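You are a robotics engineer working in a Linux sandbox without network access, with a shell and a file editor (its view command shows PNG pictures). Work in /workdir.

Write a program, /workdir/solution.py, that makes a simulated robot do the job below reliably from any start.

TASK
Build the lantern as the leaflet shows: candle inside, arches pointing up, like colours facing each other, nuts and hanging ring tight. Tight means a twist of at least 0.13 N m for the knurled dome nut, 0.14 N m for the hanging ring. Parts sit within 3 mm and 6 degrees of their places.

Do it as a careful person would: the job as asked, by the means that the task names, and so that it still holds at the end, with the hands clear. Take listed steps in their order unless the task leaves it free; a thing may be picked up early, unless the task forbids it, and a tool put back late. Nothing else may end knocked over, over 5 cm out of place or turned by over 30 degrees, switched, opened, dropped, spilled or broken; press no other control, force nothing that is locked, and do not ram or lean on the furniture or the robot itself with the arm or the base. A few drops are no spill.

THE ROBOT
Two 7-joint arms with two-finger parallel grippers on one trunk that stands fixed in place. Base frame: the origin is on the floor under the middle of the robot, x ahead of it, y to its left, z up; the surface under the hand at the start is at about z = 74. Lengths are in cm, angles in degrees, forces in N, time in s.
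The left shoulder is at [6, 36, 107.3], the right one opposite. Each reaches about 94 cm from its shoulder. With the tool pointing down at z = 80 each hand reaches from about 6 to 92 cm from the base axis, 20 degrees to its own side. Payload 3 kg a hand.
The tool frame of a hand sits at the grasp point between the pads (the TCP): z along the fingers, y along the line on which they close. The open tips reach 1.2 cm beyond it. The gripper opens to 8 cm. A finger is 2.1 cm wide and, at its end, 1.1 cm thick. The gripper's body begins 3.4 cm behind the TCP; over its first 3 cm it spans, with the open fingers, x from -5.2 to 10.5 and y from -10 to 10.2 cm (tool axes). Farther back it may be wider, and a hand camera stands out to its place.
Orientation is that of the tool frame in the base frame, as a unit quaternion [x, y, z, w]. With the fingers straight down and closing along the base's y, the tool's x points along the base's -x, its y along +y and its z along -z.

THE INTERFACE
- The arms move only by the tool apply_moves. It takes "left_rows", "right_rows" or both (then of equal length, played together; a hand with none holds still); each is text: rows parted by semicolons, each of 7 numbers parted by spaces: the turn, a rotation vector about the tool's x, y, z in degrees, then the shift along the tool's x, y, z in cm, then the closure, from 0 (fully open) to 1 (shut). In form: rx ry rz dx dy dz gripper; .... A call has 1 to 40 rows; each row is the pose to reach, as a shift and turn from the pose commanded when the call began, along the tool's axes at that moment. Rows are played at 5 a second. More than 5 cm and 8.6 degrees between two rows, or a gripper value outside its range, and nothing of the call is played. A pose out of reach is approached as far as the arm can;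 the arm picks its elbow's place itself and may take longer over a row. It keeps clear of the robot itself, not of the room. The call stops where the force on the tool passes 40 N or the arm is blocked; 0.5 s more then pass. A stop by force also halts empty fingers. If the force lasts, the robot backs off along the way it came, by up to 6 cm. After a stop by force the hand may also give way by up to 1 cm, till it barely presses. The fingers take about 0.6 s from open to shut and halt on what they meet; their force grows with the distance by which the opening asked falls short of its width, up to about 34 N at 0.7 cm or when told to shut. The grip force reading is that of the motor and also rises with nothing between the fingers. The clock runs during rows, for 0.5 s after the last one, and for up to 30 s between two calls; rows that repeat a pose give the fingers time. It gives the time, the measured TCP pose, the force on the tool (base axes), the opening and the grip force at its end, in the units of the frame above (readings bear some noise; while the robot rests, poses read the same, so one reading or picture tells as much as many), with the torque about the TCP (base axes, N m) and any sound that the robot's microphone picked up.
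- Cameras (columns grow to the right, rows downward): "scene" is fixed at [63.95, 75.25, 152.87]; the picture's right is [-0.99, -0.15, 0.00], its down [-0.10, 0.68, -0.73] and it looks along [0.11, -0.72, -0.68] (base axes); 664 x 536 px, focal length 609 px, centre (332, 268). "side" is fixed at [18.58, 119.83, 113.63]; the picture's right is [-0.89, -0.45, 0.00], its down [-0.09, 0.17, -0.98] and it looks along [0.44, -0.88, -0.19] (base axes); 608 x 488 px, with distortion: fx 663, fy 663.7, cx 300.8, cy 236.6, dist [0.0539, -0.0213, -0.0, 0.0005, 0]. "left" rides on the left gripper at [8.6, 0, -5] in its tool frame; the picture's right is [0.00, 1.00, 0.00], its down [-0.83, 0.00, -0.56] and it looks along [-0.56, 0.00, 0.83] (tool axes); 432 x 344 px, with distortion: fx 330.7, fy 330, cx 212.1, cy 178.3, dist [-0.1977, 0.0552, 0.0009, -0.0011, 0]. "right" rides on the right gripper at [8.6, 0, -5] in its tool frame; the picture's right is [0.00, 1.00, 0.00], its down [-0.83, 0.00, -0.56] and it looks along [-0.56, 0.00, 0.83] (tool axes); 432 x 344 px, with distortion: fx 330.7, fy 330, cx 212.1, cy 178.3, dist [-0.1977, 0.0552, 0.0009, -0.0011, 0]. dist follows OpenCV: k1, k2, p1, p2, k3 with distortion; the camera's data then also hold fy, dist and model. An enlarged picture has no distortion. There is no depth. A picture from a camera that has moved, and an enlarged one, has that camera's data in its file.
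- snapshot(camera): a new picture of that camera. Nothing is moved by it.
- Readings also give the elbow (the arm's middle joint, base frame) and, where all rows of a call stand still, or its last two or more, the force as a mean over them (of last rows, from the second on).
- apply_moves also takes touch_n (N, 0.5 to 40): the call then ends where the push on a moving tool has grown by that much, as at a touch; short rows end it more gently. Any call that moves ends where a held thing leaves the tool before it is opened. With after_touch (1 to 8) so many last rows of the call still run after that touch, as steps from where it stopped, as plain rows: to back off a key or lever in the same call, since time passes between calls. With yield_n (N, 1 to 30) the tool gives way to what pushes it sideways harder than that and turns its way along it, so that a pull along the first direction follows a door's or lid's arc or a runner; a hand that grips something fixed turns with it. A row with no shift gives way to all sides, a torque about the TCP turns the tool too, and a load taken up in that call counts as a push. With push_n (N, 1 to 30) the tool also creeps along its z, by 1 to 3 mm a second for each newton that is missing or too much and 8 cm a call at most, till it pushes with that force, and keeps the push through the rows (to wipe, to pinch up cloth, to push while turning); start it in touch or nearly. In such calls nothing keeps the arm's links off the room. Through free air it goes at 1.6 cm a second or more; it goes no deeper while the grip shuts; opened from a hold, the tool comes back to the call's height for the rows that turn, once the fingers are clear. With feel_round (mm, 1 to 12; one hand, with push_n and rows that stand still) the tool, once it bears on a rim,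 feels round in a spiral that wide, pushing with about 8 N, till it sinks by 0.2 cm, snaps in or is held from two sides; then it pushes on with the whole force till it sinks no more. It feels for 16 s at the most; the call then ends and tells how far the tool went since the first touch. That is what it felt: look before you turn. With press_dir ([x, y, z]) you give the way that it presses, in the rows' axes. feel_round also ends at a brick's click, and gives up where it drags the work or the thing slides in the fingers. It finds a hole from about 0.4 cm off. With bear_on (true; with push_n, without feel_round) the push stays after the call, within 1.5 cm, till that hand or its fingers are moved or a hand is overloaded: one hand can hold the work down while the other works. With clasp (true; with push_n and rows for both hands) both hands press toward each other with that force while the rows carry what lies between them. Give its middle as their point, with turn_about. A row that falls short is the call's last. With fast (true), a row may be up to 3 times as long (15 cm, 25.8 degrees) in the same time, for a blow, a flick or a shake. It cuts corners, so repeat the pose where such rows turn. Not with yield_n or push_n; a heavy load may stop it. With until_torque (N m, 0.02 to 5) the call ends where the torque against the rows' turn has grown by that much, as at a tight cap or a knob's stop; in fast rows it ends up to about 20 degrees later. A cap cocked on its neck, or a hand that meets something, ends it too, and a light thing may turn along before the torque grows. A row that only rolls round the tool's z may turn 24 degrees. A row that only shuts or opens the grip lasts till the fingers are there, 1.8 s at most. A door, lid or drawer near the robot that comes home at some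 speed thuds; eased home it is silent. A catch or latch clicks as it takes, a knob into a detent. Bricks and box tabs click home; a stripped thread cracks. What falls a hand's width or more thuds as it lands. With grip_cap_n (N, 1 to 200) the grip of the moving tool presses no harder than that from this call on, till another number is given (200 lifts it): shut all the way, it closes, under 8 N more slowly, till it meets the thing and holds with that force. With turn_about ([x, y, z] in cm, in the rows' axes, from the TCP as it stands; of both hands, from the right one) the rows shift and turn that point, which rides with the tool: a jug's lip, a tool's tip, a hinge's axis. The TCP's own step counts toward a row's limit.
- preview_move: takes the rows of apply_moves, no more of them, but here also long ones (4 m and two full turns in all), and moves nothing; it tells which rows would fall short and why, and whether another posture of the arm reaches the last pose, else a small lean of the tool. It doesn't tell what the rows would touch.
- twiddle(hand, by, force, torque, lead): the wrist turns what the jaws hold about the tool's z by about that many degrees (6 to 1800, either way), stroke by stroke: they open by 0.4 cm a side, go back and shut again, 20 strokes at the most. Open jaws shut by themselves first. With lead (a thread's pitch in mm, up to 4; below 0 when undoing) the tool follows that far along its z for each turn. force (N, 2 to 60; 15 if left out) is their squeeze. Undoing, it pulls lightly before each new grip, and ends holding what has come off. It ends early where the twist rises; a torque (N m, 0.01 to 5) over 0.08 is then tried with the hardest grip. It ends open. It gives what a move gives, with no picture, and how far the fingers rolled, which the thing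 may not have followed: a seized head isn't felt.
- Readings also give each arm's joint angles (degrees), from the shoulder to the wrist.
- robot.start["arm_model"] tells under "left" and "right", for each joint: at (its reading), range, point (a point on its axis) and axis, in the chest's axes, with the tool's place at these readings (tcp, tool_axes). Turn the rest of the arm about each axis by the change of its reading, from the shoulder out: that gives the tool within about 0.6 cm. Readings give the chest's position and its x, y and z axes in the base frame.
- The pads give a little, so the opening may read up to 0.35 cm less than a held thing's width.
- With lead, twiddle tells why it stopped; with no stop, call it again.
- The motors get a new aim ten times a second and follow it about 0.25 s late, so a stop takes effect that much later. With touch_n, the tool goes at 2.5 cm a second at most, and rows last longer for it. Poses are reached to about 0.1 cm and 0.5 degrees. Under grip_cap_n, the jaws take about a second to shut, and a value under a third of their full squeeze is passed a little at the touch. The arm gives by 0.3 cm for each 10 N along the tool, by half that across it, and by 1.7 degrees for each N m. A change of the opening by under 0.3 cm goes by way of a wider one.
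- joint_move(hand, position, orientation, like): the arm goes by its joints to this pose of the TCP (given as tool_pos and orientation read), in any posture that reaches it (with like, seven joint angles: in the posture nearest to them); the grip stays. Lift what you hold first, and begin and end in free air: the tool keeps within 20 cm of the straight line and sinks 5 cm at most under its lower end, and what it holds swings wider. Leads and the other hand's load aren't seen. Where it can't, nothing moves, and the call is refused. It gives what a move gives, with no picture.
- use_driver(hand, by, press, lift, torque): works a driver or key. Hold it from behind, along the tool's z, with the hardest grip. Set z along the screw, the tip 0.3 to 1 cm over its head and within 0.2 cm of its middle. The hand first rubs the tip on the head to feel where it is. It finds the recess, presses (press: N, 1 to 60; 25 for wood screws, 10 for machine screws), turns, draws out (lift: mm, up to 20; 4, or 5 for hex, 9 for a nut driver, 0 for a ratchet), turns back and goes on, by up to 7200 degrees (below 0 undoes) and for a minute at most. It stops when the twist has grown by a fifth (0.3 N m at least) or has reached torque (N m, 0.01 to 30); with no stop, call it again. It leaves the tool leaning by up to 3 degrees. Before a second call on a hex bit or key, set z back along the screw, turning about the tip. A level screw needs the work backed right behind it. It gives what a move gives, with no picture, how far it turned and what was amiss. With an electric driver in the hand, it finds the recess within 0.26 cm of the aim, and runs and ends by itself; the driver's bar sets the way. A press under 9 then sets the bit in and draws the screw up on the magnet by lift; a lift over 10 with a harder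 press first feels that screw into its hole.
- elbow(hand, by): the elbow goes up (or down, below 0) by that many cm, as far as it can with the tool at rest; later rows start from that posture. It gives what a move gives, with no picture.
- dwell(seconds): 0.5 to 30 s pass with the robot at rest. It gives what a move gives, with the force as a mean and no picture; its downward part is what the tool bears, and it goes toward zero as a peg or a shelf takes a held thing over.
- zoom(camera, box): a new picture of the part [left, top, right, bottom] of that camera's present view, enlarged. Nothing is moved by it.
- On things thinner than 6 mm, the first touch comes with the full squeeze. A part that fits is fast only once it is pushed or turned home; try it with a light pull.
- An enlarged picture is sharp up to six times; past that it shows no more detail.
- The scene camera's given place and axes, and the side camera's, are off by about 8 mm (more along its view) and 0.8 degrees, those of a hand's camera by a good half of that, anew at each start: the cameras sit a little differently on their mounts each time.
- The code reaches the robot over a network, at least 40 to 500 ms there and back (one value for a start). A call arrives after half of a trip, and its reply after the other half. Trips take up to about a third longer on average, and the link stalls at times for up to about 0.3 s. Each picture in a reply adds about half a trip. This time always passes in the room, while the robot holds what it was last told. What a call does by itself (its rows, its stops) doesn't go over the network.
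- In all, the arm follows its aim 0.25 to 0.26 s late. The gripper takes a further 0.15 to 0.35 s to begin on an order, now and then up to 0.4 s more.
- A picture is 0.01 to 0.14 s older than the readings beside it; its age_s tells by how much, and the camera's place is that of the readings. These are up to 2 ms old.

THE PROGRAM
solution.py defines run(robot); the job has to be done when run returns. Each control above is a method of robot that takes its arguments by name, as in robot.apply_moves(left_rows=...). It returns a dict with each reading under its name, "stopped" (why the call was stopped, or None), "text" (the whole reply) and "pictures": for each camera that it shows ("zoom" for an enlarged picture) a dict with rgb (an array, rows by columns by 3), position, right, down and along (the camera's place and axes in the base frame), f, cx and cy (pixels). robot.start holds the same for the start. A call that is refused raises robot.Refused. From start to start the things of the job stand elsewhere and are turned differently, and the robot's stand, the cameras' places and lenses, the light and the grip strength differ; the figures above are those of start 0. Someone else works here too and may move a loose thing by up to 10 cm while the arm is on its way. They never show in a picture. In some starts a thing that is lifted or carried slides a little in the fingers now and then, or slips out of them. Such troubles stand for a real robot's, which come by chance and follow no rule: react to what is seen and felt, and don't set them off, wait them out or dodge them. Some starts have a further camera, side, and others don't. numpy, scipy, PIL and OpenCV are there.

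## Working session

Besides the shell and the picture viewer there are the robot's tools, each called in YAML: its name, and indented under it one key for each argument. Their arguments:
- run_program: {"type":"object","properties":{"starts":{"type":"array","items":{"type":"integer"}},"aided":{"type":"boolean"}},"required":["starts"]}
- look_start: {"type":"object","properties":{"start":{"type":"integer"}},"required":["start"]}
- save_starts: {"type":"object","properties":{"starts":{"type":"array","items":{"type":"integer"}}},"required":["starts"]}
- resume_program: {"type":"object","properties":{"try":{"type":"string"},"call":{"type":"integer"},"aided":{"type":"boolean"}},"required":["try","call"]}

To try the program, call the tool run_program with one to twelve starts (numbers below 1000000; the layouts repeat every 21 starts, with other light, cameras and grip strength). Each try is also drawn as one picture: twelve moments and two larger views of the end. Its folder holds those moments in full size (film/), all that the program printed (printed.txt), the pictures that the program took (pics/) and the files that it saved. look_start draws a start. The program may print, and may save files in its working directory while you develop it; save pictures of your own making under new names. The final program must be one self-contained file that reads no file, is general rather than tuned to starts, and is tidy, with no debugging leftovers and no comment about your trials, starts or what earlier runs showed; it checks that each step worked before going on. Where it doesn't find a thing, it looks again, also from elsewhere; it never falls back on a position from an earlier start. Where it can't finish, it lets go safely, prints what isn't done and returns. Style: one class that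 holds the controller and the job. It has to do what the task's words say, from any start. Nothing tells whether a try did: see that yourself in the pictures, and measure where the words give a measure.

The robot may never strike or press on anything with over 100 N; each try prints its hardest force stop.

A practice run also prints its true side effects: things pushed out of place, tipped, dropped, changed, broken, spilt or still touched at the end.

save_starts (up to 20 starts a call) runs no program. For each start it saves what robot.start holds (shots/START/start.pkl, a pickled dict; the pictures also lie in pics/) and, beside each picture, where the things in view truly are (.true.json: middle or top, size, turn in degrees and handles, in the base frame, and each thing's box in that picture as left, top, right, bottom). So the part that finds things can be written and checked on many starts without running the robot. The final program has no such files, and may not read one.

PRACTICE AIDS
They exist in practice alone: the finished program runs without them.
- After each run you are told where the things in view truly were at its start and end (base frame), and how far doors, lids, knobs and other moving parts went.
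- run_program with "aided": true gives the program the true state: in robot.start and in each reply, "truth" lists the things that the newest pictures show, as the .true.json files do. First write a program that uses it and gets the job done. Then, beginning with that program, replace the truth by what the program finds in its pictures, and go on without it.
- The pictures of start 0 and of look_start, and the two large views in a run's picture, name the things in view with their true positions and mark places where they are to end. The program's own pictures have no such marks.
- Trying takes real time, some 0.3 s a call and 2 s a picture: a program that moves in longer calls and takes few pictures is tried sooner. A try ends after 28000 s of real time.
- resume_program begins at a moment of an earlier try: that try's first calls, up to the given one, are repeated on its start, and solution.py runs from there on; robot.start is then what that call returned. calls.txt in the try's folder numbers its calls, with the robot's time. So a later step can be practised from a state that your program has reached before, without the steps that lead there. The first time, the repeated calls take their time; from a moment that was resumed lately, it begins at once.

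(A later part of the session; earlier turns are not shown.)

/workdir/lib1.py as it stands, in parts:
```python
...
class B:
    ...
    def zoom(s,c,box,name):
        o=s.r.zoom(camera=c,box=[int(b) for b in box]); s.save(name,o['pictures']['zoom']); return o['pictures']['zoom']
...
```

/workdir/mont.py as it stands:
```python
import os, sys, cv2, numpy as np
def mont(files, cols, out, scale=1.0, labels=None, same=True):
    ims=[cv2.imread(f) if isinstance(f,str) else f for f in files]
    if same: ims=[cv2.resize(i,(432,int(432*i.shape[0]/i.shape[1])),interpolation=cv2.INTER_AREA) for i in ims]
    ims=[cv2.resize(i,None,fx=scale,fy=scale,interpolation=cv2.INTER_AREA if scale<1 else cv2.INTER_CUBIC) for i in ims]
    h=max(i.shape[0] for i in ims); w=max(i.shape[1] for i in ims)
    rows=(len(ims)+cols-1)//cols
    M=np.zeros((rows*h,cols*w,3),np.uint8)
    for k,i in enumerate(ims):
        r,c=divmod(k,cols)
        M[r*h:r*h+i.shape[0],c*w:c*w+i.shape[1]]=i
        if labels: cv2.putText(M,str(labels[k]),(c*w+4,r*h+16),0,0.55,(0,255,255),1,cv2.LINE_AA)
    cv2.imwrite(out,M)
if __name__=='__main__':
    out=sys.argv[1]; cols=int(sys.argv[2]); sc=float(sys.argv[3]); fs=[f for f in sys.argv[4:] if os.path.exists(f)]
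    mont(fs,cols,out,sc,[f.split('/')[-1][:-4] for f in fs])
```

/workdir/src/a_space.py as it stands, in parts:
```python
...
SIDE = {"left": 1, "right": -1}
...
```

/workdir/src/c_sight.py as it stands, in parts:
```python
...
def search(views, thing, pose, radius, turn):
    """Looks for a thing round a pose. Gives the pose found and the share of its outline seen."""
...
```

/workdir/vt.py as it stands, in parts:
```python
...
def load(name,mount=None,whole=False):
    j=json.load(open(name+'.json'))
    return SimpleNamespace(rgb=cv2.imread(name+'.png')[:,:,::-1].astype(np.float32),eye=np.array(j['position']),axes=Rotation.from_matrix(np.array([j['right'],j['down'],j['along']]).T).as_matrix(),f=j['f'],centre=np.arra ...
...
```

```bash
cd /workdir; sed -i 's/stopped in row \([0-9]*\) ([a-z]* hand): the force on the tool changed.*/TOUCH row \1/; s/stopped in row \([0-9]*\) ([a-z]* hand): the torque grew.*/TORQUE row \1/' runs/022*/log.txt; grep -n "== step" runs/022_start3/log.txt | tr '\n' ';' | cut -c1-700; echo; awk '/== step 3/,/== step 5/' runs/022_start3/log.txt | cut -c1-210
```

```text
5:  24   50  == step 1 done None cpu 14;32: 119  217  == step 2 done None cpu 8;54: 186  320  == step 3 done None cpu 4;114: 332  609  == step 4 done None cpu 33;137: 385  691  == step 5 done None cpu 4;156: 420  750  == step 6 done None cpu 3;179: 472  832  == step 7 done None cpu 4;198: 510  891  == step 8 done None cpu 3;253: 615 1088  == step 9 done None cpu 23;302: 682 1227  == step 10 done False cpu 18;

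 186  320  == step 3 done None cpu 4
 186  320  make_handy l
 186  320   relocate l ring [ 66.86   0.53  74.   -14.21   0.     0.  ]
 190  330      ~ ring [ 82.89   3.05  74.07 -94.21] moved [-0.11  0.05 -4.21] seen 0.66 
 190  330     grip l ring [  82.89    3.05   77.2  -184.21   13.96   -1.03]
 199  345      gripped [  82.9     3.07   77.29 -184.04   14.11   -0.84] w 3.43 22.5
 200  345     ~ held ring [ 0.75  0.03 -3.18 90.   13.48  0.05] moved [-0.06  0.03  0.01  0.   -0.65  0.05] seen 0.89 
 201  347    put_down l [65.   18.   74.   96.07  0.    0.  ]
 203  351      ~ held ring [ 0.79  0.03 -3.13 90.   13.51 -0.02] moved [ 0.04  0.    0.05  0.    0.03 -0.07] seen 0.77 
 206  360      hover tool [ 64.97  18.05  77.25 -68.93  -5.02  13.24] foot miss [0.01 0.03 0.98] [-0.04  0.27]
 207  363     . l [64.91 18.05 77.26] F [0.1, 0.1, -0.2] T 0.02 w 3.43 {'touch_n': 2.5} TOUCH row 12
 209  366      let go ring [64.94 18.02 74.01 21.17]
 209  366   relocate l ring [ 66.86   0.53  74.   -14.21   0.     0.  ]
 213  372      ~ ring [64.9  18.1  74.12 20.61] moved [-0.03  0.08 -0.56] seen 0.84 
 213  372     grip l ring [64.9  18.1  77.5  20.61  0.    0.  ]
 227  393      gripped [64.92 18.18 77.55 20.39 -0.13  0.09] w 0.56 22.0
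 228  393     ~ held ring [-0.15 -0.01 -3.37  0.    1.57 -0.37] moved [-0.11 -0.01  0.18  0.    1.48 -0.37] seen 0.84 
 229  394    put_down l [65.   18.   74.   96.07  0.    0.  ]
 231  398      ~ held ring [-0.14  0.   -3.37  0.    2.38 -0.32] moved [ 0.01  0.01 -0.    0.    0.8   0.05] seen 0.84 
 233  405      hover tool [ 65.02  17.92  77.55 -68.93  -0.37   0.82] foot miss [-0.01  0.02  1.06] [-0.19 -0.02]
 234  409     . l [65.   17.89 77.58] F [0.8, 0.5, 0.5] T -0.01 w 0.56 {'touch_n': 2.5} TOUCH row 13
 236  412      let go ring [ 64.97  17.97  74.03 -69.06]
 236  412   relocate l nut [ 66.86   0.53  74.   -14.21   0.     0.  ]
 241  422      ~ nut [80.64 -8.36 73.98  0.  ] moved [0.04 0.04 0.  ] seen 0.57 true d=[ 0.06 -0.04] z=74.0 dyaw=-115 tilt=0
 241  422     grip r nut [80.64 -8.36 75.54 15.    6.76  1.81]
 255  443      gripped [80.65 -8.36 75.47 14.98  7.11  2.21] w 1.72 22.6
 256  443     ~ held nut [ -0.09   0.09  -1.17 -14.98   6.89  -0.08] moved [ 0.1   0.09  0.29  0.   14.34 -0.08] seen 0.86 true d=[ 0.02 -0.14] z=74.0 dyaw=-115 tilt=1
 257  445      . r [80.5  -8.44 90.51] F [0.1, 0.9, 0.3] T -0.02 w 0.0 {} heard: thud
 257  445      !! rise the nut slipped out of the fingers
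 257  445  look_round r 0
 264  464    missing [] base [ 67.     0.6  -12.66] roof[ 62.6 -32.6] nut[ 75. -12.] nut[ 68.6 -20.8] nut[82.2  2.8] nut[ 57.  -16.2] ring[65. 18.]
 264  464  make_handy l
 264  464   relocate l nut [ 67.     0.6   74.   -12.66   0.     0.  ]
 268  480      ~ nut [82.13  2.81 74.18  0.  ] moved [-0.07  0.01  0.  ] seen 0.55 true d=[-0.13 -0.01] z=73.6 dyaw=149 tilt=86
 268  480     grip l nut [ 82.13   2.81  75.64 -30.    12.12  -7.  ]
 282  501      gripped [ 82.08   2.82  75.52 -29.89  12.21  -6.83] w 1.95 21.9
 283  501     ~ held nut [  1.27  -0.13  -2.51  29.89 -19.88  -4.07] moved [ 1.58 -0.13 -1.02  0.   -5.9  -4.07] seen 0.50 true d=[-1.61  1.  ] z=73.7 dyaw=150 tilt=86
 284  503    put_down l [ 71.   -16.    74.   -76.45   0.     0.  ]
 286  506      ~ held nut [  1.43  -0.21  -2.74  29.89 -32.19  -5.99] moved [  0.16  -0.09  -0.24   0.   -12.3   -1.92] seen 0.50 true d=[-1.32  1.61] z=88.5 dyaw=151 tilt=86
 288  512      . l [ 70.51 -15.68  80.94] F [1.4, -0.2, 0.5] T -0.1 w 1.95 {'touch_n': 4} TOUCH row 8
 288  512      !! hover the nut met something on its way down
 289  513  look_round l 3
 291  518    missing ['pillar board', 'nut', 'nut', 'ring'] base [ 66.6    0.6  -16.34] roof[83.8 23. ] nut[64.8 17.8] nut[ 75.  -11.8]
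 291  518  make_handy l
 291  518   relocate l nut [ 66.6    0.6   74.   -16.34   0.     0.  ]
 294  527        . l [61.84 22.67 90.65] F [-0.3, 0.4, 0.4] T 0.0 w 0.0 {} heard: thud stopped in row 13 (left hand): the held thing left the tool; the commanded pose is now the measured one
 294  527        !! travel the nut slipped out of the fingers
 294  527  look_round l -3
 301  545    missing [] base [ 67.     0.6  -12.66] roof[ 62.6 -32.6] nut[ 75. -12.] nut[ 68.8 -20.8] nut[62.2 23.2] nut[ 57.2 -16.2] ring[65.  17.8]
 301  545  make_handy r
 301  545   relocate r nut [ 67.     0.6   74.   -12.66   0.     0.  ]
 307  568      ~ nut [62.03 23.3  74.28  0.  ] moved [-0.17  0.1   0.  ] seen 0.58 true d=[-0.03 -0.1 ] z=73.6 dyaw=140 tilt=86
 307  568     grip l nut [ 62.03  23.3   75.45 -90.     0.    -0.  ]
 318  586      gripped [ 62.04  23.34  75.5  -89.84   0.24   0.24] w 2.03 22.2
 319  586     ~ held nut [ 0.01 -0.04 -1.17 89.84  2.73  0.14] moved [-0.04 -0.04  0.33  0.    2.48  0.14] seen 0.63 true d=[-0.11 -0.14] z=73.6 dyaw=139 tilt=86
 320  588    put_down l [ 59.    18.    74.   114.69   0.     0.  ]
 322  590      ~ held nut [-0.45 -0.01 -0.94 89.84 -6.94  2.82] moved [-0.46  0.03  0.23  0.   -9.66  2.68] seen 0.57 true d=[ 0.45 -0.43] z=88.6 dyaw=139 tilt=86
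 329  603      hover tool [ 59.19  17.91  75.32 -35.15   6.16  -7.61] foot miss [-0.09  0.04  0.97] [-0.03  0.01]
 330  606     . l [59.13 17.97 75.56] F [0.0, 0.0, -1.0] T 0.01 w 2.03 {'touch_n': 2.5} TOUCH row 10
 332  609      let go nut [58.94 18.06 74.24 54.79]
 332  609  == step 4 done None cpu 33
 332  609  fit_pillar l
 335  614     ~ pillar board [ 84.45 -26.59  74.    54.63] moved [ 0.25  0.01 -0.56] seen 0.95 
 335  614     ~ pillar [ 79.94 -32.94  75.4   54.72] moved [0.01 0.01 0.08] seen 1.00 true d=[ 0.06 -0.06] z=75.4 dyaw=0 tilt=0
 335  614     ~ pillar [ 82.93 -28.71  75.4   54.93] moved [-0.01  0.    0.29] seen 1.00 true d=[0.07 0.01] z=75.4 dyaw=0 tilt=0
 335  614     ~ pillar [ 85.93 -24.48  75.4   55.54] moved [-0.02 -0.01  0.9 ] seen 1.00 true d=[ 0.07 -0.02] z=75.4 dyaw=-1 tilt=0
 335  614     ~ pillar [ 88.93 -20.26  75.4   55.19] moved [-0.03 -0.03  0.56] seen 0.98 true d=[0.07 0.06] z=75.4 dyaw=-0 tilt=0
 335  614     holder [None, None, None, None]
 337  620      ~ pillar [ 88.93 -20.29  75.4   54.75] moved [ 0.   -0.03 -0.45] seen 0.50 true d=[0.07 0.09] z=75.4 dyaw=0 tilt=0
 337  620     grip r pillar [ 88.93 -20.29  85.2  144.75  22.87 -16.16]
 351  637      gripped [ 88.97 -20.22  85.2  145.22  23.02 -15.94] w 1.78 21.5
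 352  637     ~ held pillar [  4.95   0.11  -8.67 -90.    28.91   0.11] moved [ 0.35  0.11 -0.01  0.    0.91  0.11] seen 0.66 true d=[ 0.23 -0.07] z=75.4 dyaw=-0 tilt=0
 357  646     ~ base [ 66.79   0.55  73.99 -14.26] moved [-0.21 -0.05 -1.6 ] seen 0.93 true d=[0.01 0.05] z=74.0 dyaw=0 tilt=0
 359  650     ~ held pillar [  4.46   0.08  -8.98 -90.    25.68  -0.01] moved [-0.48 -0.02 -0.32  0.   -3.24 -0.12] seen 0.96 true d=[-0.11  0.12] z=87.6 dyaw=0 tilt=2
 361  652     hover tool [ 61.66  -2.48  85.47 165.74  23.97  -6.22] foot miss [ 0.02  0.01 12.27] [-0.11 -0.08]
 362  655    . r [61.63 -2.49 97.17] F [-0.7, 0.2, 0.1] T -0.02 w 1.78 {'touch_n': 2.5} TOUCH row 9
 367  662     ~ base [ 66.8    0.58  73.98 -14.3 ] moved [ 0.01  0.03 -0.04] seen 0.89 true d=[-0.    0.02] z=74.0 dyaw=0 tilt=0
 369  665     ~ held pillar [  4.38   0.03  -9.05 -90.    25.45  -0.24] moved [-0.09 -0.06 -0.06  0.   -0.22 -0.23] seen 0.97 true d=[ 0.02 -0.16] z=87.9 dyaw=-1 tilt=1
 376  672     hover tool [ 61.7   -2.35  85.49  75.7   -6.4  -23.7 ] foot miss [ 0.   -0.03 12.18] [-0.11 -0.27]
 379  683    . r [61.75 -2.42 85.51] F [-0.3, -0.8, -1.0] T 0.02 w 1.78 {'touch_n': 3.5} TOUCH row 7
 381  685    let go pillar [ 61.74  -2.58  75.62 -14.46]
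 385  691     ~ base [ 66.8    0.63  73.99 -14.87] moved [-0.    0.05 -0.57] seen 0.91 true d=[ 0.   -0.03] z=74.0 dyaw=1 tilt=0
 385  691    ~ pillar [ 61.66  -2.33  75.58 -15.04] moved [-0.01  0.02 -0.17] seen 0.94 true d=[ 0.04 -0.07] z=75.6 dyaw=0 tilt=0
 385  691  == step 5 done None cpu 4
```

```bash
cd /workdir; grep -h "gripped" runs/022_start13/log.txt | awk '{print $NF}' | tr '\n' ' '; echo;  grep -h "gripped" runs/022_start10/log.txt | awk '{print $NF}' | tr '\n' ' '; echo; grep -h "gripped" runs/022_start8/log.txt | awk '{print $NF}' | tr '\n' ' '; echo;  for r in 13 10 3; do echo "#### $r"; grep -B7 -A3 "slipped\|missed" runs/022_start$r/log.txt | cut -c1-200 | grep -v "look_round\|~ base\|make_handy" | tail -n +$([ $r = 3 ] && echo 16 || echo 1); done
```

```text
25.5 12.4 15.2 14.2 25.7 25.5 26.1 25.7 25.7 26.2 25.8 26.1 25.8 26.1 26.0 26.3 
30.1 14.3 14.2 13.8 30.2 30.1 29.6 30.4 30.4 30.0 30.2 29.9 30.2 30.4 
13.9 37.0 11.2 14.2 37.2 36.8 36.5 37.1 37.2 37.4 37.1 
#### 13
 266  443      ~ ring [ 71.03  18.08  74.02 -62.36] moved [-0.04  0.02  0.06] seen 0.92 
 266  443     grip l ring [ 71.03  18.08  77.5  -62.36   0.    -0.  ]
 279  462      gripped [ 71.04  18.07  77.5  -62.26  -0.26   0.02] w 0.52 25.7
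 280  462     ~ held ring [-0.14 -0.02 -3.37  0.    1.29  0.62] moved [-0.13 -0.02  0.13  0.    1.15  0.62] seen 0.89 
 281  464    put_down l [71.  18.  74.  72.3  0.   0. ]
 283  465      ~ held ring [-0.12 -0.01 -3.39  0.    2.25  0.54] moved [ 0.02  0.01 -0.01  0.    0.96 -0.09] seen 0.78 
 285  468      . l [70.96 17.96 89.32] F [0.5, -1.2, 0.4] T -0.02 w 0.0 {'touch_n': 4} heard: thud stopped in row 3 (left hand): the held thing left the tool; the commanded pose is now the measured on
 285  468      !! hover the ring slipped out of the fingers
 293  486    missing [] base [65.8   1.8  11.05] roof[ 67.8 -30.2] nut[ 72.2 -17.6] nut[ 76.4 -10.2] nut[ 64.8 -10.8] nut[ 60. -14.] ring[69.4 23.2]
#### 10
  24   51   pull_base r fn
  28   68    grip r rod [67.05  2.71 85.3  39.43  0.    0.  ]
  41   85     gripped [67.02  2.67 85.32 39.52 -0.11 -0.04] w 0.44 30.1
  54  108      ~ cup [60.17  9.71 73.97  0.  ] moved [-0.03  0.11  0.  ] seen 0.78 true d=[ 0.03 -0.01] z=74.0 dyaw=-120 tilt=0
  54  108     grip l cup [ 60.17   9.71  76.65 -75.     0.    -0.  ]
  66  130      !! grip the fingers missed the cup
  74  149    missing [] base [68.6 -1.  90. ] roof[ 69.  -33.4] cup[66.8  9.8] candle[81.8  7.4] nut[ 69.6 -11.2] nut[ 64.6 -15.2] nut[ 59.2 -10. ] nut[ 57.2 -13.8] ring[82.6 18.2]
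  74  149  fit_inside r cup
--
 504  891     ~ panel [ 73.73  37.75  74.8  -28.06] moved [-0.   -0.   -0.02] seen 0.89 true d=[ 0.07 -0.05] z=74.8 dyaw=0 tilt=0
 504  891     holder [np.False_, np.False_, np.True_, np.True_]
 506  896      ~ panel [ 71.53  33.53  74.8  -28.26] moved [ 0.06  0.02 -0.09] seen 0.75 true d=[-0.03 -0.03] z=74.8 dyaw=0 tilt=0
 506  896     grip l panel [ 71.53  33.53  84.5  -28.26   0.    -0.  ]
 516  909      gripped [ 71.5   33.52  84.45 -28.6   -0.19   0.17] w 0.21 30.2
 517  909     ~ held panel [ 0.1   0.06 -9.5  -0.    1.32 -0.15] moved [ 0.04  0.06  0.15  0.    1.07 -0.15] seen 0.90 true d=[-0.09 -0.05] z=74.8 dyaw=-0 tilt=0
 519  914       . l [62.6   2.21 98.61] F [0.1, 0.7, 0.3] T 0.0 w 0.0 {} heard: thud, thud stopped in row 10 (left hand): the held thing left the tool; the commanded pose is now the measured one
 519  914       !! travel the panel slipped out of the fingers
 526  932    missing [] base [68.6 -1.4 90. ] roof[ 69.  -33.4] nut[ 63.  -18.2] nut[ 69.  -19.8] nut[ 59.  -21.8] nut[ 57.2 -13.8] ring[79.2 16. ]
 526  932  fit_panel r True
#### 3
 294  527        !! travel the nut slipped out of the fingers
 301  545    missing [] base [ 67.     0.6  -12.66] roof[ 62.6 -32.6] nut[ 75. -12.] nut[ 68.8 -20.8] nut[62.2 23.2] nut[ 57.2 -16.2] ring[65.  17.8]
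--
 527  940     ~ panel [81.78 34.45 74.8   6.56] moved [-0.02  0.02  0.21] seen 0.92 true d=[0.02 0.05] z=74.8 dyaw=-1 tilt=0
 527  940     holder [np.False_, np.False_, np.True_, np.True_]
 529  944      ~ panel [81.36 29.68 74.8   5.83] moved [-0.96  0.02 -0.43] seen 0.73 true d=[0.94 0.02] z=74.8 dyaw=0 tilt=0
 529  944     grip l panel [81.36 29.68 84.5   5.83  0.    0.  ]
 542  960      gripped [81.35 29.66 84.52  5.73  0.11  0.01] w 0.26 21.7
 543  960     ~ held panel [ 0.04  0.03 -9.62  0.   -2.31  0.21] moved [ 0.05  0.03  0.1   0.   -2.19  0.21] seen 0.81 true d=[0.89 0.  ] z=74.8 dyaw=0 tilt=0
 544  962      . l [81.32 29.7  98.6 ] F [-0.1, -0.7, -0.1] T 0.0 w 0.0 {} stopped in row 5 (left hand): the held thing left the tool; the commanded pose is now the measured one
 544  962      !! rise the panel slipped out of the fingers
 552  982    missing ['base'] base [ 66.6    0.6  -12.66] roof[ 62.6 -32.6] nut[ 68.6 -20.8] nut[ 57.  -16.2] nut[59.4 17.8] nut[ 75.  -12.2] ring[64.8 18. ]
 552  982  fit_panel r True
```

```bash
cd /workdir; awk '/== step 8/,/== step 10/' runs/022_start13/log.txt | cut -c1-190 | grep -v "~ base\|missing\|look_round" | head -64; echo; awk '/== step 8/,/!!/' runs/022_start8/log.txt | cut -c1-190
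```

```text
 483  794  == step 8 done None cpu 3
 483  794  fit_panel r True
 486  801     ~ panel rack [82.2  31.94 74.   24.46] moved [ 0.    0.14 -1.27] seen 0.83 
 486  801     ~ panel [85.17 25.41 74.8  24.05] moved [-0.02  0.02 -0.41] seen 0.97 true d=[ 0.13 -0.11] z=74.8 dyaw=1 tilt=0
 486  801     ~ panel [83.19 29.77 74.8  24.24] moved [-0.    0.02 -0.23] seen 0.92 true d=[ 0.11 -0.07] z=74.8 dyaw=1 tilt=0
 486  801     ~ panel [81.22 34.13 74.8  23.97] moved [ 0.01 -0.   -0.49] seen 0.94 true d=[ 0.08 -0.03] z=74.8 dyaw=1 tilt=0
 486  801     ~ panel [79.22 38.48 74.8  24.42] moved [-0.   -0.01 -0.04] seen 1.00 true d=[ 0.08 -0.08] z=74.8 dyaw=1 tilt=0
 486  801     holder [np.False_, np.False_, np.True_, np.True_]
 488  806      ~ panel [80.89 33.91 74.8  23.81] moved [-0.32 -0.21 -0.16] seen 0.54 true d=[0.41 0.19] z=74.8 dyaw=1 tilt=0
 488  806     grip l panel [80.89 33.91 84.5  23.81  0.    0.  ]
 502  822      gripped [80.84 33.88 84.46 23.79 -0.16  0.2 ] w 0.25 26.0
 503  822     ~ held panel [-0.18  0.04 -9.6  -0.   -2.05  0.33] moved [-0.25  0.04  0.06  0.   -2.12  0.33] seen 0.86 true d=[0.67 0.22] z=74.8 dyaw=0 tilt=0
 508  831    ~ pillar [60.77  5.1  75.6  10.55] moved [-0.   -0.    0.33] seen 0.96 true d=[0.03 0.  ] z=75.6 dyaw=-1 tilt=0
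 508  831    ~ pillar [62.29 -3.16 75.59 11.18] moved [ 0.   -0.01  0.55] seen 0.96 true d=[ 0.01 -0.04] z=75.6 dyaw=-0 tilt=0
 510  834     ~ held panel [-0.4  -0.02 -9.76 -0.   -3.7   0.34] moved [-0.22 -0.06 -0.16  0.   -1.65  0.02] seen 0.80 true d=[ 0.21 -0.91] z=88.7 dyaw=0 tilt=1
 517  841     hover tool [ 61.57   1.1   85.42 -79.52   0.27  -1.56] foot miss [-0.08  0.   11.05] [-0.11 -0.21]
 518  844    . l [61.61  1.14 95.65] F [0.2, 0.0, 0.7] T -0.03 w 0.25 {'touch_n': 2.5} TOUCH row 10
 523  850    ~ pillar [60.64  4.86 75.55 11.6 ] moved [-0.    0.   -0.35] seen 0.92 true d=[ 0.06 -0.06] z=75.6 dyaw=0 tilt=0
 523  850    ~ pillar [62.36 -3.39 75.56 12.18] moved [-0.01 -0.02 -0.4 ] seen 0.95 true d=[ 0.04 -0.01] z=75.6 dyaw=-0 tilt=0
 525  855     ~ held panel [ -0.46   0.01 -10.    -0.    -5.35   0.27] moved [-0.06  0.03 -0.24  0.   -1.65 -0.08] seen 0.81 true d=[ 0.16 -0.75] z=89.0 dyaw=0 tilt=2
 532  862     hover tool [ 61.45   1.1   85.66 -78.22   0.72  -3.15] foot miss [ 0.04  0.   11.04] [ 0.04 -0.27]
 533  863    . l [61.48  1.17 96.69] F [0.1, 0.2, 0.8] T 0.0 w 0.25 {'touch_n': 2.5} TOUCH row 3
 533  863    feel_way_in l
 534  868     . l [61.44  1.37 95.52] F [0.1, 0.6, 0.4] T -0.01 w 0.25 {'push_n': 5, 'feel_round': 3} the left tool went since the first touch: [-0.07, 0.2, -1.15] stopped in row 3 (left han
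 535  869    . l [61.46  1.39 95.51] F [0.3, 0.3, 0.7] T 0.03 w 0.25 {'touch_n': 7} TOUCH row 3
 536  870    . l [61.42  1.38 95.51] F [-0.2, 0.6, 1.3] T -0.05 w 0.25 {'touch_n': 3.5} TOUCH row 3
 541  876    ~ pillar [60.65  4.85 75.59 11.67] moved [-0.   -0.01  0.07] seen 0.88 true d=[ 0.05 -0.05] z=75.6 dyaw=0 tilt=0
 541  876    ~ pillar [62.36 -3.38 75.6  12.31] moved [-0.01  0.01  0.13] seen 0.95 true d=[ 0.04 -0.02] z=75.6 dyaw=-0 tilt=0
 543  881     ~ held panel [-0.5   0.03 -9.78 -0.   -4.45  0.47] moved [-0.04  0.02  0.22  0.    0.9   0.21] seen 0.79 true d=[ 0.12 -0.64] z=89.1 dyaw=0 tilt=3
 545  884     . l [61.52  0.95 96.77] F [0.8, 0.7, -0.3] T -0.02 w 0.25 {'touch_n': 4} TOUCH row 2
 545  884     !! hover the panel met something on its way down
 548  889  fit_panel l True
 552  898    ~ pillar [60.65  4.88 75.65 11.86] moved [-0.01  0.01  0.15] seen 0.89 true d=[ 0.05 -0.08] z=75.6 dyaw=0 tilt=0
 552  898    ~ pillar [62.37 -3.34 75.64 11.81] moved [-0.01  0.01 -0.54] seen 0.92 true d=[ 0.03 -0.06] z=75.6 dyaw=0 tilt=0
 554  901     ~ held panel [ -0.29   0.04 -10.39  -0.    -4.88   0.44] moved [ 0.21  0.   -0.61  0.   -0.43 -0.03] seen 0.83 true d=[ 0.15 -0.6 ] z=88.4 dyaw=-1 tilt=3
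 556  904     . l [61.4   1.14 97.19] F [0.0, -0.4, 0.1] T -0.02 w 0.25 {'touch_n': 4} TOUCH row 2
 556  904     !! hover the panel met something on its way down
 559  909  fit_panel l True
 563  917    ~ pillar [60.59  4.87 75.61 11.64] moved [-0.02  0.01 -0.24] seen 0.89 true d=[ 0.11 -0.07] z=75.6 dyaw=0 tilt=0
 563  917    ~ pillar [62.33 -3.37 75.6  11.78] moved [-0.01 -0.01 -0.05] seen 0.91 true d=[ 0.07 -0.03] z=75.6 dyaw=0 tilt=0
 565  920     ~ held panel [ -0.18   0.04 -11.07  -0.    -4.26   0.45] moved [ 0.12  0.   -0.68  0.    0.62  0.  ] seen 0.74 true d=[ 0.11 -0.38] z=88.2 dyaw=-0 tilt=2
 572  927     hover tool [ 61.39   1.24  86.72 -78.12   0.33  -2.12] foot miss [-0.02 -0.04 11.06] [-0.13  0.19]
 573  930    . l [61.47  1.13 96.88] F [-0.3, 0.2, 0.2] T 0.0 w 0.19 {'touch_n': 2.5} TOUCH row 11
 578  936    ~ pillar [60.66  4.84 75.6  11.81] moved [ 0.03 -0.01  0.16] seen 0.88 true d=[ 0.04 -0.04] z=75.6 dyaw=0 tilt=0
 578  936    ~ pillar [62.37 -3.39 75.63 12.36] moved [0.   0.01 0.57] seen 0.96 true d=[ 0.03 -0.01] z=75.6 dyaw=-0 tilt=0
 580  942     ~ held panel [ -0.17   0.01 -11.13  -0.    -4.6    0.36] moved [ 0.01 -0.03 -0.06  0.   -0.34 -0.09] seen 0.76 true d=[ 0.06 -0.38] z=89.1 dyaw=0 tilt=1
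 586  948     hover tool [ 61.44   1.29  86.78 -78.25   0.47  -2.44] foot miss [-0.01  0.02 11.07] [ 0.2  -0.18]
 589  960    . l [61.42  1.28 86.49] F [-0.6, 0.2, 0.3] T -0.01 w 0.19 {'touch_n': 3.5} TOUCH row 10
 591  962    let go panel [ 61.46   0.8   75.31 -78.23]
 595  967    ~ panel [ 61.53   0.79  75.61 281.61] moved [ 0.01  0.06 -0.18] seen 0.88 true d=[ 0.07 -0.09] z=75.6 dyaw=0 tilt=0
 595  967  == step 9 done None cpu 17
 595  967  fit_panel l True
 597  971     ~ panel rack [84.39 27.28 74.   24.47] moved [ 0.59 -0.12 -1.26] seen 0.35 
 597  971     !! check_holder the panel rack is not where it was
 604  989  fit_panel r True
 608 1005     ~ panel rack [82.22 31.93 74.   24.42] moved [ 0.02  0.13 -1.31] seen 0.67 
 608 1005     ~ panel [85.18 25.39 74.8  23.94] moved [-0.01  0.01 -0.48] seen 0.92 true d=[ 0.12 -0.09] z=74.8 dyaw=1 tilt=0
 608 1005     ~ panel [83.21 29.76 74.8  24.23] moved [ 0.01  0.01 -0.19] seen 0.86 true d=[ 0.09 -0.06] z=74.8 dyaw=1 tilt=0
 608 1005     ~ panel [81.29 34.97 74.8  18.64] moved [ 0.07  0.85 -5.78] seen 0.31 true d=[-1.99  3.43] z=74.8 dyaw=6 tilt=0
 608 1005     ~ panel [79.23 38.48 74.8  24.42] moved [-0.01 -0.01 -0.  ] seen 0.64 true d=[ 0.07 -0.08] z=74.8 dyaw=1 tilt=0
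 608 1005     holder [np.False_, np.False_, np.True_]
 610 1009      ~ panel [79.26 38.44 74.8  24.49] moved [ 0.03 -0.05  0.07] seen 0.78 true d=[ 0.04 -0.04] z=74.8 dyaw=1 tilt=0
 610 1009     grip l panel [79.26 38.44 84.5  24.49  0.    0.  ]
 624 1025      gripped [79.28 38.55 84.57 24.6   0.22  0.05] w 0.25 26.3

 380  698  == step 8 done None cpu 3
 380  698  fit_panel r True
 383  708     ~ panel rack [ 83.09  32.9   74.   -13.51] moved [0.09 0.3  0.68] seen 0.87 
 383  708     ~ panel [ 81.41  25.89  74.8  -13.62] moved [-0.   -0.01 -0.11] seen 0.94 true d=[-0.01  0.01] z=74.8 dyaw=-0 tilt=0
 383  708     ~ panel [ 82.53  30.56  74.8  -13.65] moved [-0.   -0.01 -0.14] seen 1.00 true d=[-0.03 -0.06] z=74.8 dyaw=-0 tilt=0
 383  708     ~ panel [ 83.66  35.24  74.8  -13.62] moved [ 0.01  0.01 -0.12] seen 1.00 true d=[ 0.04 -0.04] z=74.8 dyaw=-0 tilt=0
 383  708     ~ panel [ 84.77  39.91  74.8  -13.64] moved [-0.    0.02 -0.13] seen 0.94 true d=[ 0.03 -0.01] z=74.8 dyaw=-0 tilt=0
 383  708     holder [np.False_, np.False_, np.True_, np.True_]
 385  713      ~ panel [ 82.04  35.57  74.8  -12.41] moved [-1.62  0.32  1.21] seen 0.53 true d=[ 1.66 -0.37] z=74.8 dyaw=-2 tilt=0
 385  713     !! pick there is no way to grip the panel
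```

```bash
cd /workdir; for r in 3 13 8 10; do echo "## $r"; grep -h "~ held\|gripped" runs/022_start$r/log.txt | python3 -c "
import sys,re
first=False
for l in sys.stdin:
    if 'gripped' in l: first=True; continue
    m=re.match(r'\s*(\d+)\s+(\d+).*held (\w+) \[(.*?)\] moved \[(.*?)\] seen (\S+)(.*)',l); d=[float(x) for x in m[5].split()]
    if m[3]=='panel': continue
    print(('\n%-6s'%m[3] if first else ' |'),'x%5.2f y%5.2f z%5.2f r%5.1f s%s'%(d[0],d[1],d[2],d[4] if abs(d[4])>abs(d[5]) else d[5],m[6]),(re.search(r'd=(\[.*?\])',m[7]) or '  ')[1],end=''); first=False
"; echo; done; grep -c "TOUCH" runs/022*/log.txt; grep -h "feel_way" runs/022*/log.txt | wc -l
```

```text
## 3

cup    x 0.15 y-0.01 z-0.05 r  1.0 s0.69 [-0.19  0.  ] | x 0.01 y 0.02 z 0.00 r -1.1 s1.00 [-0.07  0.16]
cup    x 0.22 y 0.04 z-0.08 r  1.6 s0.83 [-0.14  0.18] | x-0.06 y 0.01 z-0.00 r -2.0 s0.97 [-0.02  0.19]
candle x 0.06 y-0.01 z 0.11 r  1.6 s0.90 [0.07 0.01] | x 0.05 y-0.02 z-0.04 r -0.2 s0.93 [-0.06  0.1 ]
candle x 0.15 y 0.02 z-0.04 r  0.9 s0.77 [-0.14 -0.11] | x-0.21 y 0.03 z-0.10 r -1.3 s0.68 [-0.    0.02]
ring   x-0.06 y 0.03 z 0.01 r -0.7 s0.89   | x 0.04 y 0.00 z 0.05 r -0.1 s0.77  
ring   x-0.11 y-0.01 z 0.18 r  1.5 s0.84   | x 0.01 y 0.01 z-0.00 r  0.8 s0.84  
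nut    x 0.10 y 0.09 z 0.29 r 14.3 s0.86 [ 0.02 -0.14]
nut    x 1.58 y-0.13 z-1.02 r -5.9 s0.50 [-1.61  1.  ] | x 0.16 y-0.09 z-0.24 r-12.3 s0.50 [-1.32  1.61]
nut    x-0.04 y-0.04 z 0.33 r  2.5 s0.63 [-0.11 -0.14] | x-0.46 y 0.03 z 0.23 r -9.7 s0.57 [ 0.45 -0.43]
pillar x 0.35 y 0.11 z-0.01 r  0.9 s0.66 [ 0.23 -0.07] | x-0.48 y-0.02 z-0.32 r -3.2 s0.96 [-0.11  0.12] | x-0.09 y-0.06 z-0.06 r -0.2 s0.97 [ 0.02 -0.16]
pillar x 0.11 y 0.11 z-0.11 r  0.1 s0.54 [ 0.08 -0.21] | x-0.01 y-0.09 z-0.09 r -1.4 s0.67 [ 0.03 -0.07]
pillar x 0.05 y-0.09 z-0.06 r -0.8 s0.90 [-0.05 -0.06] | x 0.06 y 0.04 z-0.02 r  0.1 s0.92 [-0.03 -0.  ] | x-0.03 y 0.06 z-0.02 r  0.3 s0.99 [ 0.01 -0.1 ]
pillar x 0.03 y 0.07 z-0.09 r -0.1 s0.88 [ 0.08 -0.02] | x 0.06 y-0.06 z 0.03 r  0.2 s0.98 [-0.   -0.05]
## 13

cup    x 0.15 y-0.03 z-0.10 r  0.2 s1.00 [0.02 0.13] | x 0.03 y-0.02 z-0.00 r  0.1 s1.00 [0.03 0.17]
candle x-0.02 y-0.04 z 0.10 r  1.4 s0.87 [ 0.06 -0.07] | x 0.07 y-0.01 z-0.34 r -0.2 s0.96 [0.1  0.01]
candle x 0.03 y-0.06 z 0.06 r  2.2 s0.85 [0.08 0.02] | x 0.00 y-0.00 z 0.01 r -0.3 s0.91 [0.04 0.05]
ring   x-0.14 y-0.03 z 0.11 r  1.3 s0.82   | x-0.00 y 0.01 z 0.00 r  0.2 s0.84  
ring   x-0.13 y-0.04 z 0.13 r  1.6 s0.86   | x 0.03 y 0.01 z 0.00 r -0.1 s0.81  
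ring   x-0.15 y 0.01 z 0.13 r  1.5 s0.81   | x 0.03 y-0.02 z-0.03 r  0.9 s0.78  
ring   x-0.15 y 0.02 z 0.13 r  1.2 s0.82   | x 0.02 y 0.00 z 0.02 r  1.1 s0.76  
ring   x-0.13 y-0.02 z 0.13 r  1.1 s0.89   | x 0.02 y 0.01 z-0.01 r  1.0 s0.78  
nut    x 0.22 y 0.00 z 0.10 r  8.7 s0.94 [ 0.05 -0.22] | x-0.16 y-0.01 z 0.21 r  2.1 s0.76 [-0.04 -0.09]
pillar x 0.24 y 0.19 z 0.00 r  1.2 s0.45 [ 0.25 -0.28] | x-0.22 y-0.21 z-0.00 r -1.2 s0.79 [ 0.04 -0.11] | x-0.02 y 0.04 z 0.04 r  0.0 s0.80 [ 0.14 -0.13]
pillar x-0.00 y 0.07 z-0.06 r -1.2 s0.48 [ 0.02 -0.05] | x 0.04 y 0.02 z 0.00 r  0.8 s0.85 [ 0.03 -0.05]
pillar x 0.28 y 0.04 z-0.08 r  0.5 s0.51 [ 0.18 -0.31] | x-0.23 y-0.07 z-0.01 r -1.3 s0.84 [-0.02 -0.07]
pillar x 0.04 y-0.02 z-0.01 r -0.0 s0.88 [-0.02  0.02] | x 0.01 y 0.01 z-0.21 r -0.4 s0.84 [ 0.05 -0.07]
## 8

candle x 0.07 y 0.07 z 0.09 r  2.2 s0.88 [-0.08 -0.04] | x-0.00 y-0.04 z 0.00 r -0.2 s0.84 [0.01 0.03]
cup    x 0.20 y 0.03 z-0.08 r  2.1 s0.70 [-0.18  0.18] | x-0.06 y 0.00 z-0.01 r -2.0 s0.98 [0.  0.2]
candle x 0.09 y 0.04 z 0.05 r  1.8 s0.89 [-0.01  0.02] | x-0.06 y-0.05 z-0.05 r -0.2 s0.85 [-0.   -0.01]
nut    x 0.25 y 0.05 z 0.19 r 11.8 s0.78 [-0.09 -0.23] | x-0.27 y 0.02 z 0.18 r -0.1 s0.72 [0.08 0.09]
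nut    x 0.12 y 0.04 z 0.24 r 10.7 s0.84 [ 0.03 -0.07] | x-0.11 y-0.04 z 0.13 r  1.5 s0.78 [-0.02 -0.01]
nut    x 0.46 y 0.10 z-0.12 r  8.1 s0.84 [-0.01 -0.49] | x-0.40 y-0.05 z 0.40 r  2.4 s0.70 [-0.02 -0.16]
pillar x-0.09 y 0.04 z 0.00 r -0.7 s0.44 [-0.    0.08] | x 0.06 y-0.08 z 0.01 r  0.8 s0.91 [ 0.03 -0.03]
pillar x 0.04 y 0.01 z-0.07 r -0.4 s0.54 [ 0.09 -0.09] | x-0.06 y-0.01 z 0.06 r  0.4 s0.91 [-0.05 -0.07]
pillar x 0.07 y 0.01 z-0.05 r -0.2 s0.53 [ 0.04 -0.12] | x-0.12 y-0.06 z 0.07 r -0.5 s0.81 [-0.09  0.03]
pillar x-0.00 y 0.07 z 0.01 r  0.3 s0.91 [-0.03 -0.03] | x 0.02 y-0.03 z 0.04 r -0.2 s0.90 [ 0.04 -0.03]
## 10

cup    x 0.27 y-0.01 z-0.23 r  1.9 s0.81 [-0.04  0.26] | x-0.08 y 0.04 z 0.03 r -1.9 s0.97 [0.01 0.15]
candle x 0.15 y 0.02 z-0.14 r  0.9 s0.78 [ 0.09 -0.01] | x-0.01 y-0.05 z-0.01 r -0.2 s0.82 [0.05 0.12]
candle x 0.18 y 0.01 z-0.16 r  1.0 s0.79 [-0.03  0.08] | x 0.01 y 0.01 z-0.02 r  0.1 s0.76 [-0.    0.17]
ring   x-0.18 y 0.05 z 0.18 r  0.9 s0.82   | x 0.02 y-0.05 z-0.01 r  0.5 s0.79  
nut    x 0.28 y 0.04 z 0.00 r  8.4 s0.90 [ 0.08 -0.3 ] | x-0.23 y 0.02 z 0.27 r  4.4 s0.66 [0.   0.01]
nut    x 0.01 y 0.04 z 0.22 r 10.2 s0.84 [-0.02 -0.09] | x 0.08 y 0.04 z-0.02 r -0.7 s0.76 [ 0.02 -0.09]
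nut    x 0.26 y 0.06 z 0.10 r 11.3 s0.82 [-0.06 -0.21] | x-0.29 y-0.01 z 0.18 r -0.9 s0.68 [0.02 0.05]
pillar x 0.34 y 0.04 z-0.16 r  0.2 s0.55 [ 0.08 -0.39] | x-0.25 y 0.05 z 0.11 r  0.3 s0.84 [ 0.05 -0.14] | x-0.01 y-0.02 z 0.00 r -0.1 s0.86 [ 0.06 -0.12]
pillar x 0.33 y 0.10 z-0.18 r  0.5 s0.52 [ 0.23 -0.33] | x-0.33 y-0.09 z 0.12 r -0.7 s0.85 [ 0.02 -0.05] | x 0.00 y 0.02 z-0.04 r  0.2 s0.85 [ 0.07 -0.12]
pillar x 0.35 y-0.03 z-0.16 r -0.5 s0.51 [ 0.11 -0.38] | x-0.38 y 0.04 z 0.10 r -0.5 s0.83 [ 0.04 -0.06] | x 0.06 y-0.04 z-0.01 r  0.1 s0.84 [ 0.03 -0.21]
pillar x 0.05 y-0.07 z-0.03 r -0.5 s0.91 [-0.05 -0.01] | x-0.03 y 0.05 z-0.04 r -0.3 s0.89 [-0.02 -0.09]
runs/022_start10/log.txt:16
runs/022_start13/log.txt:21
runs/022_start3/log.txt:16
runs/022_start8/log.txt:9
5
```

```bash
cd /workdir; python3 - <<'E'
from vt import *
from mont import mont
d='runs/022_start13/pics/'; fs=sorted(glob.glob(d+'*zoom.png')); info=[]
for f in fs:
    j=json.load(open(f[:-4]+'.json')); info.append((f[-12:-9],round(j['f'])))
print(info[:8]); print([k for k in j]); print(' '.join('%s:%d'%x for x in info if x[1]<700))
E
```

```text
[('005', 282), ('008', 282), ('010', 282), ('013', 282), ('015', 282), ('021', 282), ('023', 282), ('026', 282)]
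['position', 'right', 'down', 'along', 'f', 'cx', 'cy', 'age_s']
005:282 008:282 010:282 013:282 015:282 021:282 023:282 026:282 028:282 031:282 034:394 036:395 058:395 061:396 086:562 089:396 092:392 094:562 103:396 106:396 123:475 127:475 155:466 159:395 161:394 163:466 172:395 174:394 191:400 194:402 226:403 229:403 253:403 256:403 287:409 290:409 320:404 323:404 329:282 334:282 352:686 356:686 368:422 370:570 378:311 381:401 383:402 385:311 396:404 399:403 401:311 415:396 418:394 420:424 422:566 433:312 436:401 438:400 440:312 455:399 457:394 459:424 461:576 469:313 472:402 474:399 476:312 488:398 490:397 492:424 494:572 509:311 512:404 514:401 516:311 531:392 533:397 536:425 538:384 554:282 557:399 559:396 561:282 572:402 574:402 577:282 591:406 593:406 595:282 600:282 602:405 604:400 607:282 612:282 614:414 616:414 618:282 629:430 631:430 633:282 647:395 649:394 651:424 653:282 658:282 663:421 665:373 680:282 683:401 685:400 687:282 702:397 704:394 706:422 708:387 711:282 716:282 720:426 722:385 726:282 731:282 735:426 737:384 740:282 745:282 750:422 752:386
```

```bash
cd /workdir; d=runs/022_start13/pics; python3 mont.py v/m.png 3 0.9 $d/008_zoom.png $d/089_zoom.png $d/163_zoom.png $d/352_zoom.png $d/385_zoom.png $d/653_zoom.png
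```

```text
(no output)
```

View /workdir/v/m.png

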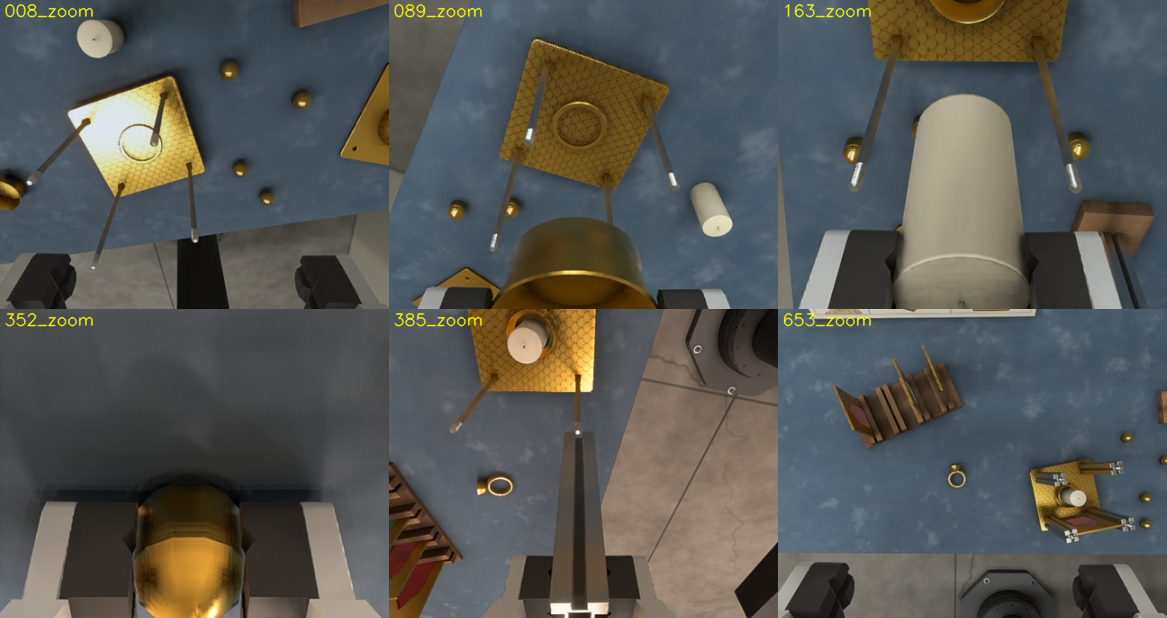

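```bash
cd /workdir; python3 - <<'E'
from vt import *
for n in (0,1,2,3,7,13,20):
    s=pickle.load(open('shots/%d/start.pkl'%n,'rb')); o=[]
    for h in SIDE:
        p=s['pictures'][h]; R=Rotation.from_quat(s[h+'_orientation']).as_matrix(); o+=[R.T@(np.array(p['position'])-s[h+'_tool_pos']),(R.T@p['along']).round(3).tolist(),round(p['f']),round(p['cx']),round(p['cy']),p['rgb'].shape[:2]]
    print(n,*o,s.get('chest position'))
M=pickle.load(open('mounts.pkl','rb')); print(type(M),list(M.items())[:2])
im=cv2.imread('runs/022_start13/pics/008_zoom.png'); print(im.shape)
a=cv2.resize(im[265:,:130],None,fx=4,fy=4,interpolation=cv2.INTER_CUBIC); b=cv2.resize(cv2.imread('runs/022_start3/pics/026_zoom.png')[265:,-130:],None,fx=4,fy=4,interpolation=cv2.INTER_CUBIC)
cv2.imwrite('v/m.png',np.hstack([a,b]))
E
ls data/3 | head -20 | tr '\n' ' '
```

```text
0 [ 8.65  0.01 -5.05] [-0.562, 0.001, 0.827] 331 212 178 (344, 432) [ 8.63  0.   -4.91] [-0.562, 0.001, 0.828] 331 212 178 (344, 432) [0.0, 0.0, 107.3]
1 [ 8.61 -0.04 -5.04] [-0.562, 0.001, 0.827] 331 212 178 (344, 432) [ 8.6   0.01 -4.96] [-0.562, 0.001, 0.827] 331 212 178 (344, 432) [-0.01, 0.01, 107.29]
2 [ 8.64  0.05 -5.03] [-0.563, -0.001, 0.827] 331 212 178 (344, 432) [ 8.59 -0.03 -4.91] [-0.563, -0.001, 0.826] 331 212 178 (344, 432) [0.02, 0.02, 107.31]
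3 [ 8.58 -0.01 -5.03] [-0.562, -0.001, 0.827] 331 212 178 (344, 432) [ 8.6   0.02 -4.95] [-0.562, -0.002, 0.827] 331 212 178 (344, 432) [-0.01, -0.01, 107.29]
7 [ 8.6   0.   -5.04] [-0.562, -0.001, 0.827] 331 212 178 (344, 432) [ 8.63  0.   -4.97] [-0.563, -0.001, 0.826] 331 212 178 (344, 432) [-0.01, -0.0, 107.3]
13 [ 8.64 -0.02 -5.  ] [-0.561, 0.001, 0.828] 331 212 178 (344, 432) [ 8.64  0.   -4.96] [-0.561, 0.001, 0.828] 331 212 178 (344, 432) [0.01, 0.0, 107.29]
20 [ 8.62 -0.02 -5.05] [-0.563, -0.001, 0.827] 331 212 178 (344, 432) [ 8.6   0.   -4.99] [-0.562, -0.001, 0.827] 331 212 178 (344, 432) [-0.0, 0.01, 107.31]
<class 'dict'> [((0, 'r'), array([-0.07,  0.35, -0.16,  0.14,  0.37, -0.03,  0.  ])), ((0, 'l'), array([-0.26,  0.43, -0.45,  0.18,  0.17, -0.01,  0.  ]))]
(343, 432, 3)
calls.txt film film.png lC0.json lC0.png lC1.json lC1.png lC2.json lC2.png lC3.json lC3.png lS0.json lS0.png lS1.json lS1.png lS2.json lS2.png pics printed.txt rC0.json 
```

```bash
cd /workdir; cat runs/022_start13/pics/352_zoom.json | tr -d '\n ' | cut -c1-400; echo; cat runs/022_start13/pics/008_zoom.json | tr -d '\n ' | cut -c1-400
```

```text
{"position":[64.96,-19.35,80.41],"right":[-1.0,0.0004,0.0039],"down":[0.0025,0.8261,0.5634],"along":[-0.003,0.5634,-0.8262],"f":685.7,"cx":211.0,"cy":-26.5,"age_s":0.032}

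{"position":[81.8,-5.9,101.98],"right":[-0.1561,-0.9868,0.0423],"down":[-0.863,0.157,0.4801],"along":[-0.4804,0.0385,-0.8762],"f":282.4,"cx":210.5,"cy":178.9,"age_s":0.024}
```

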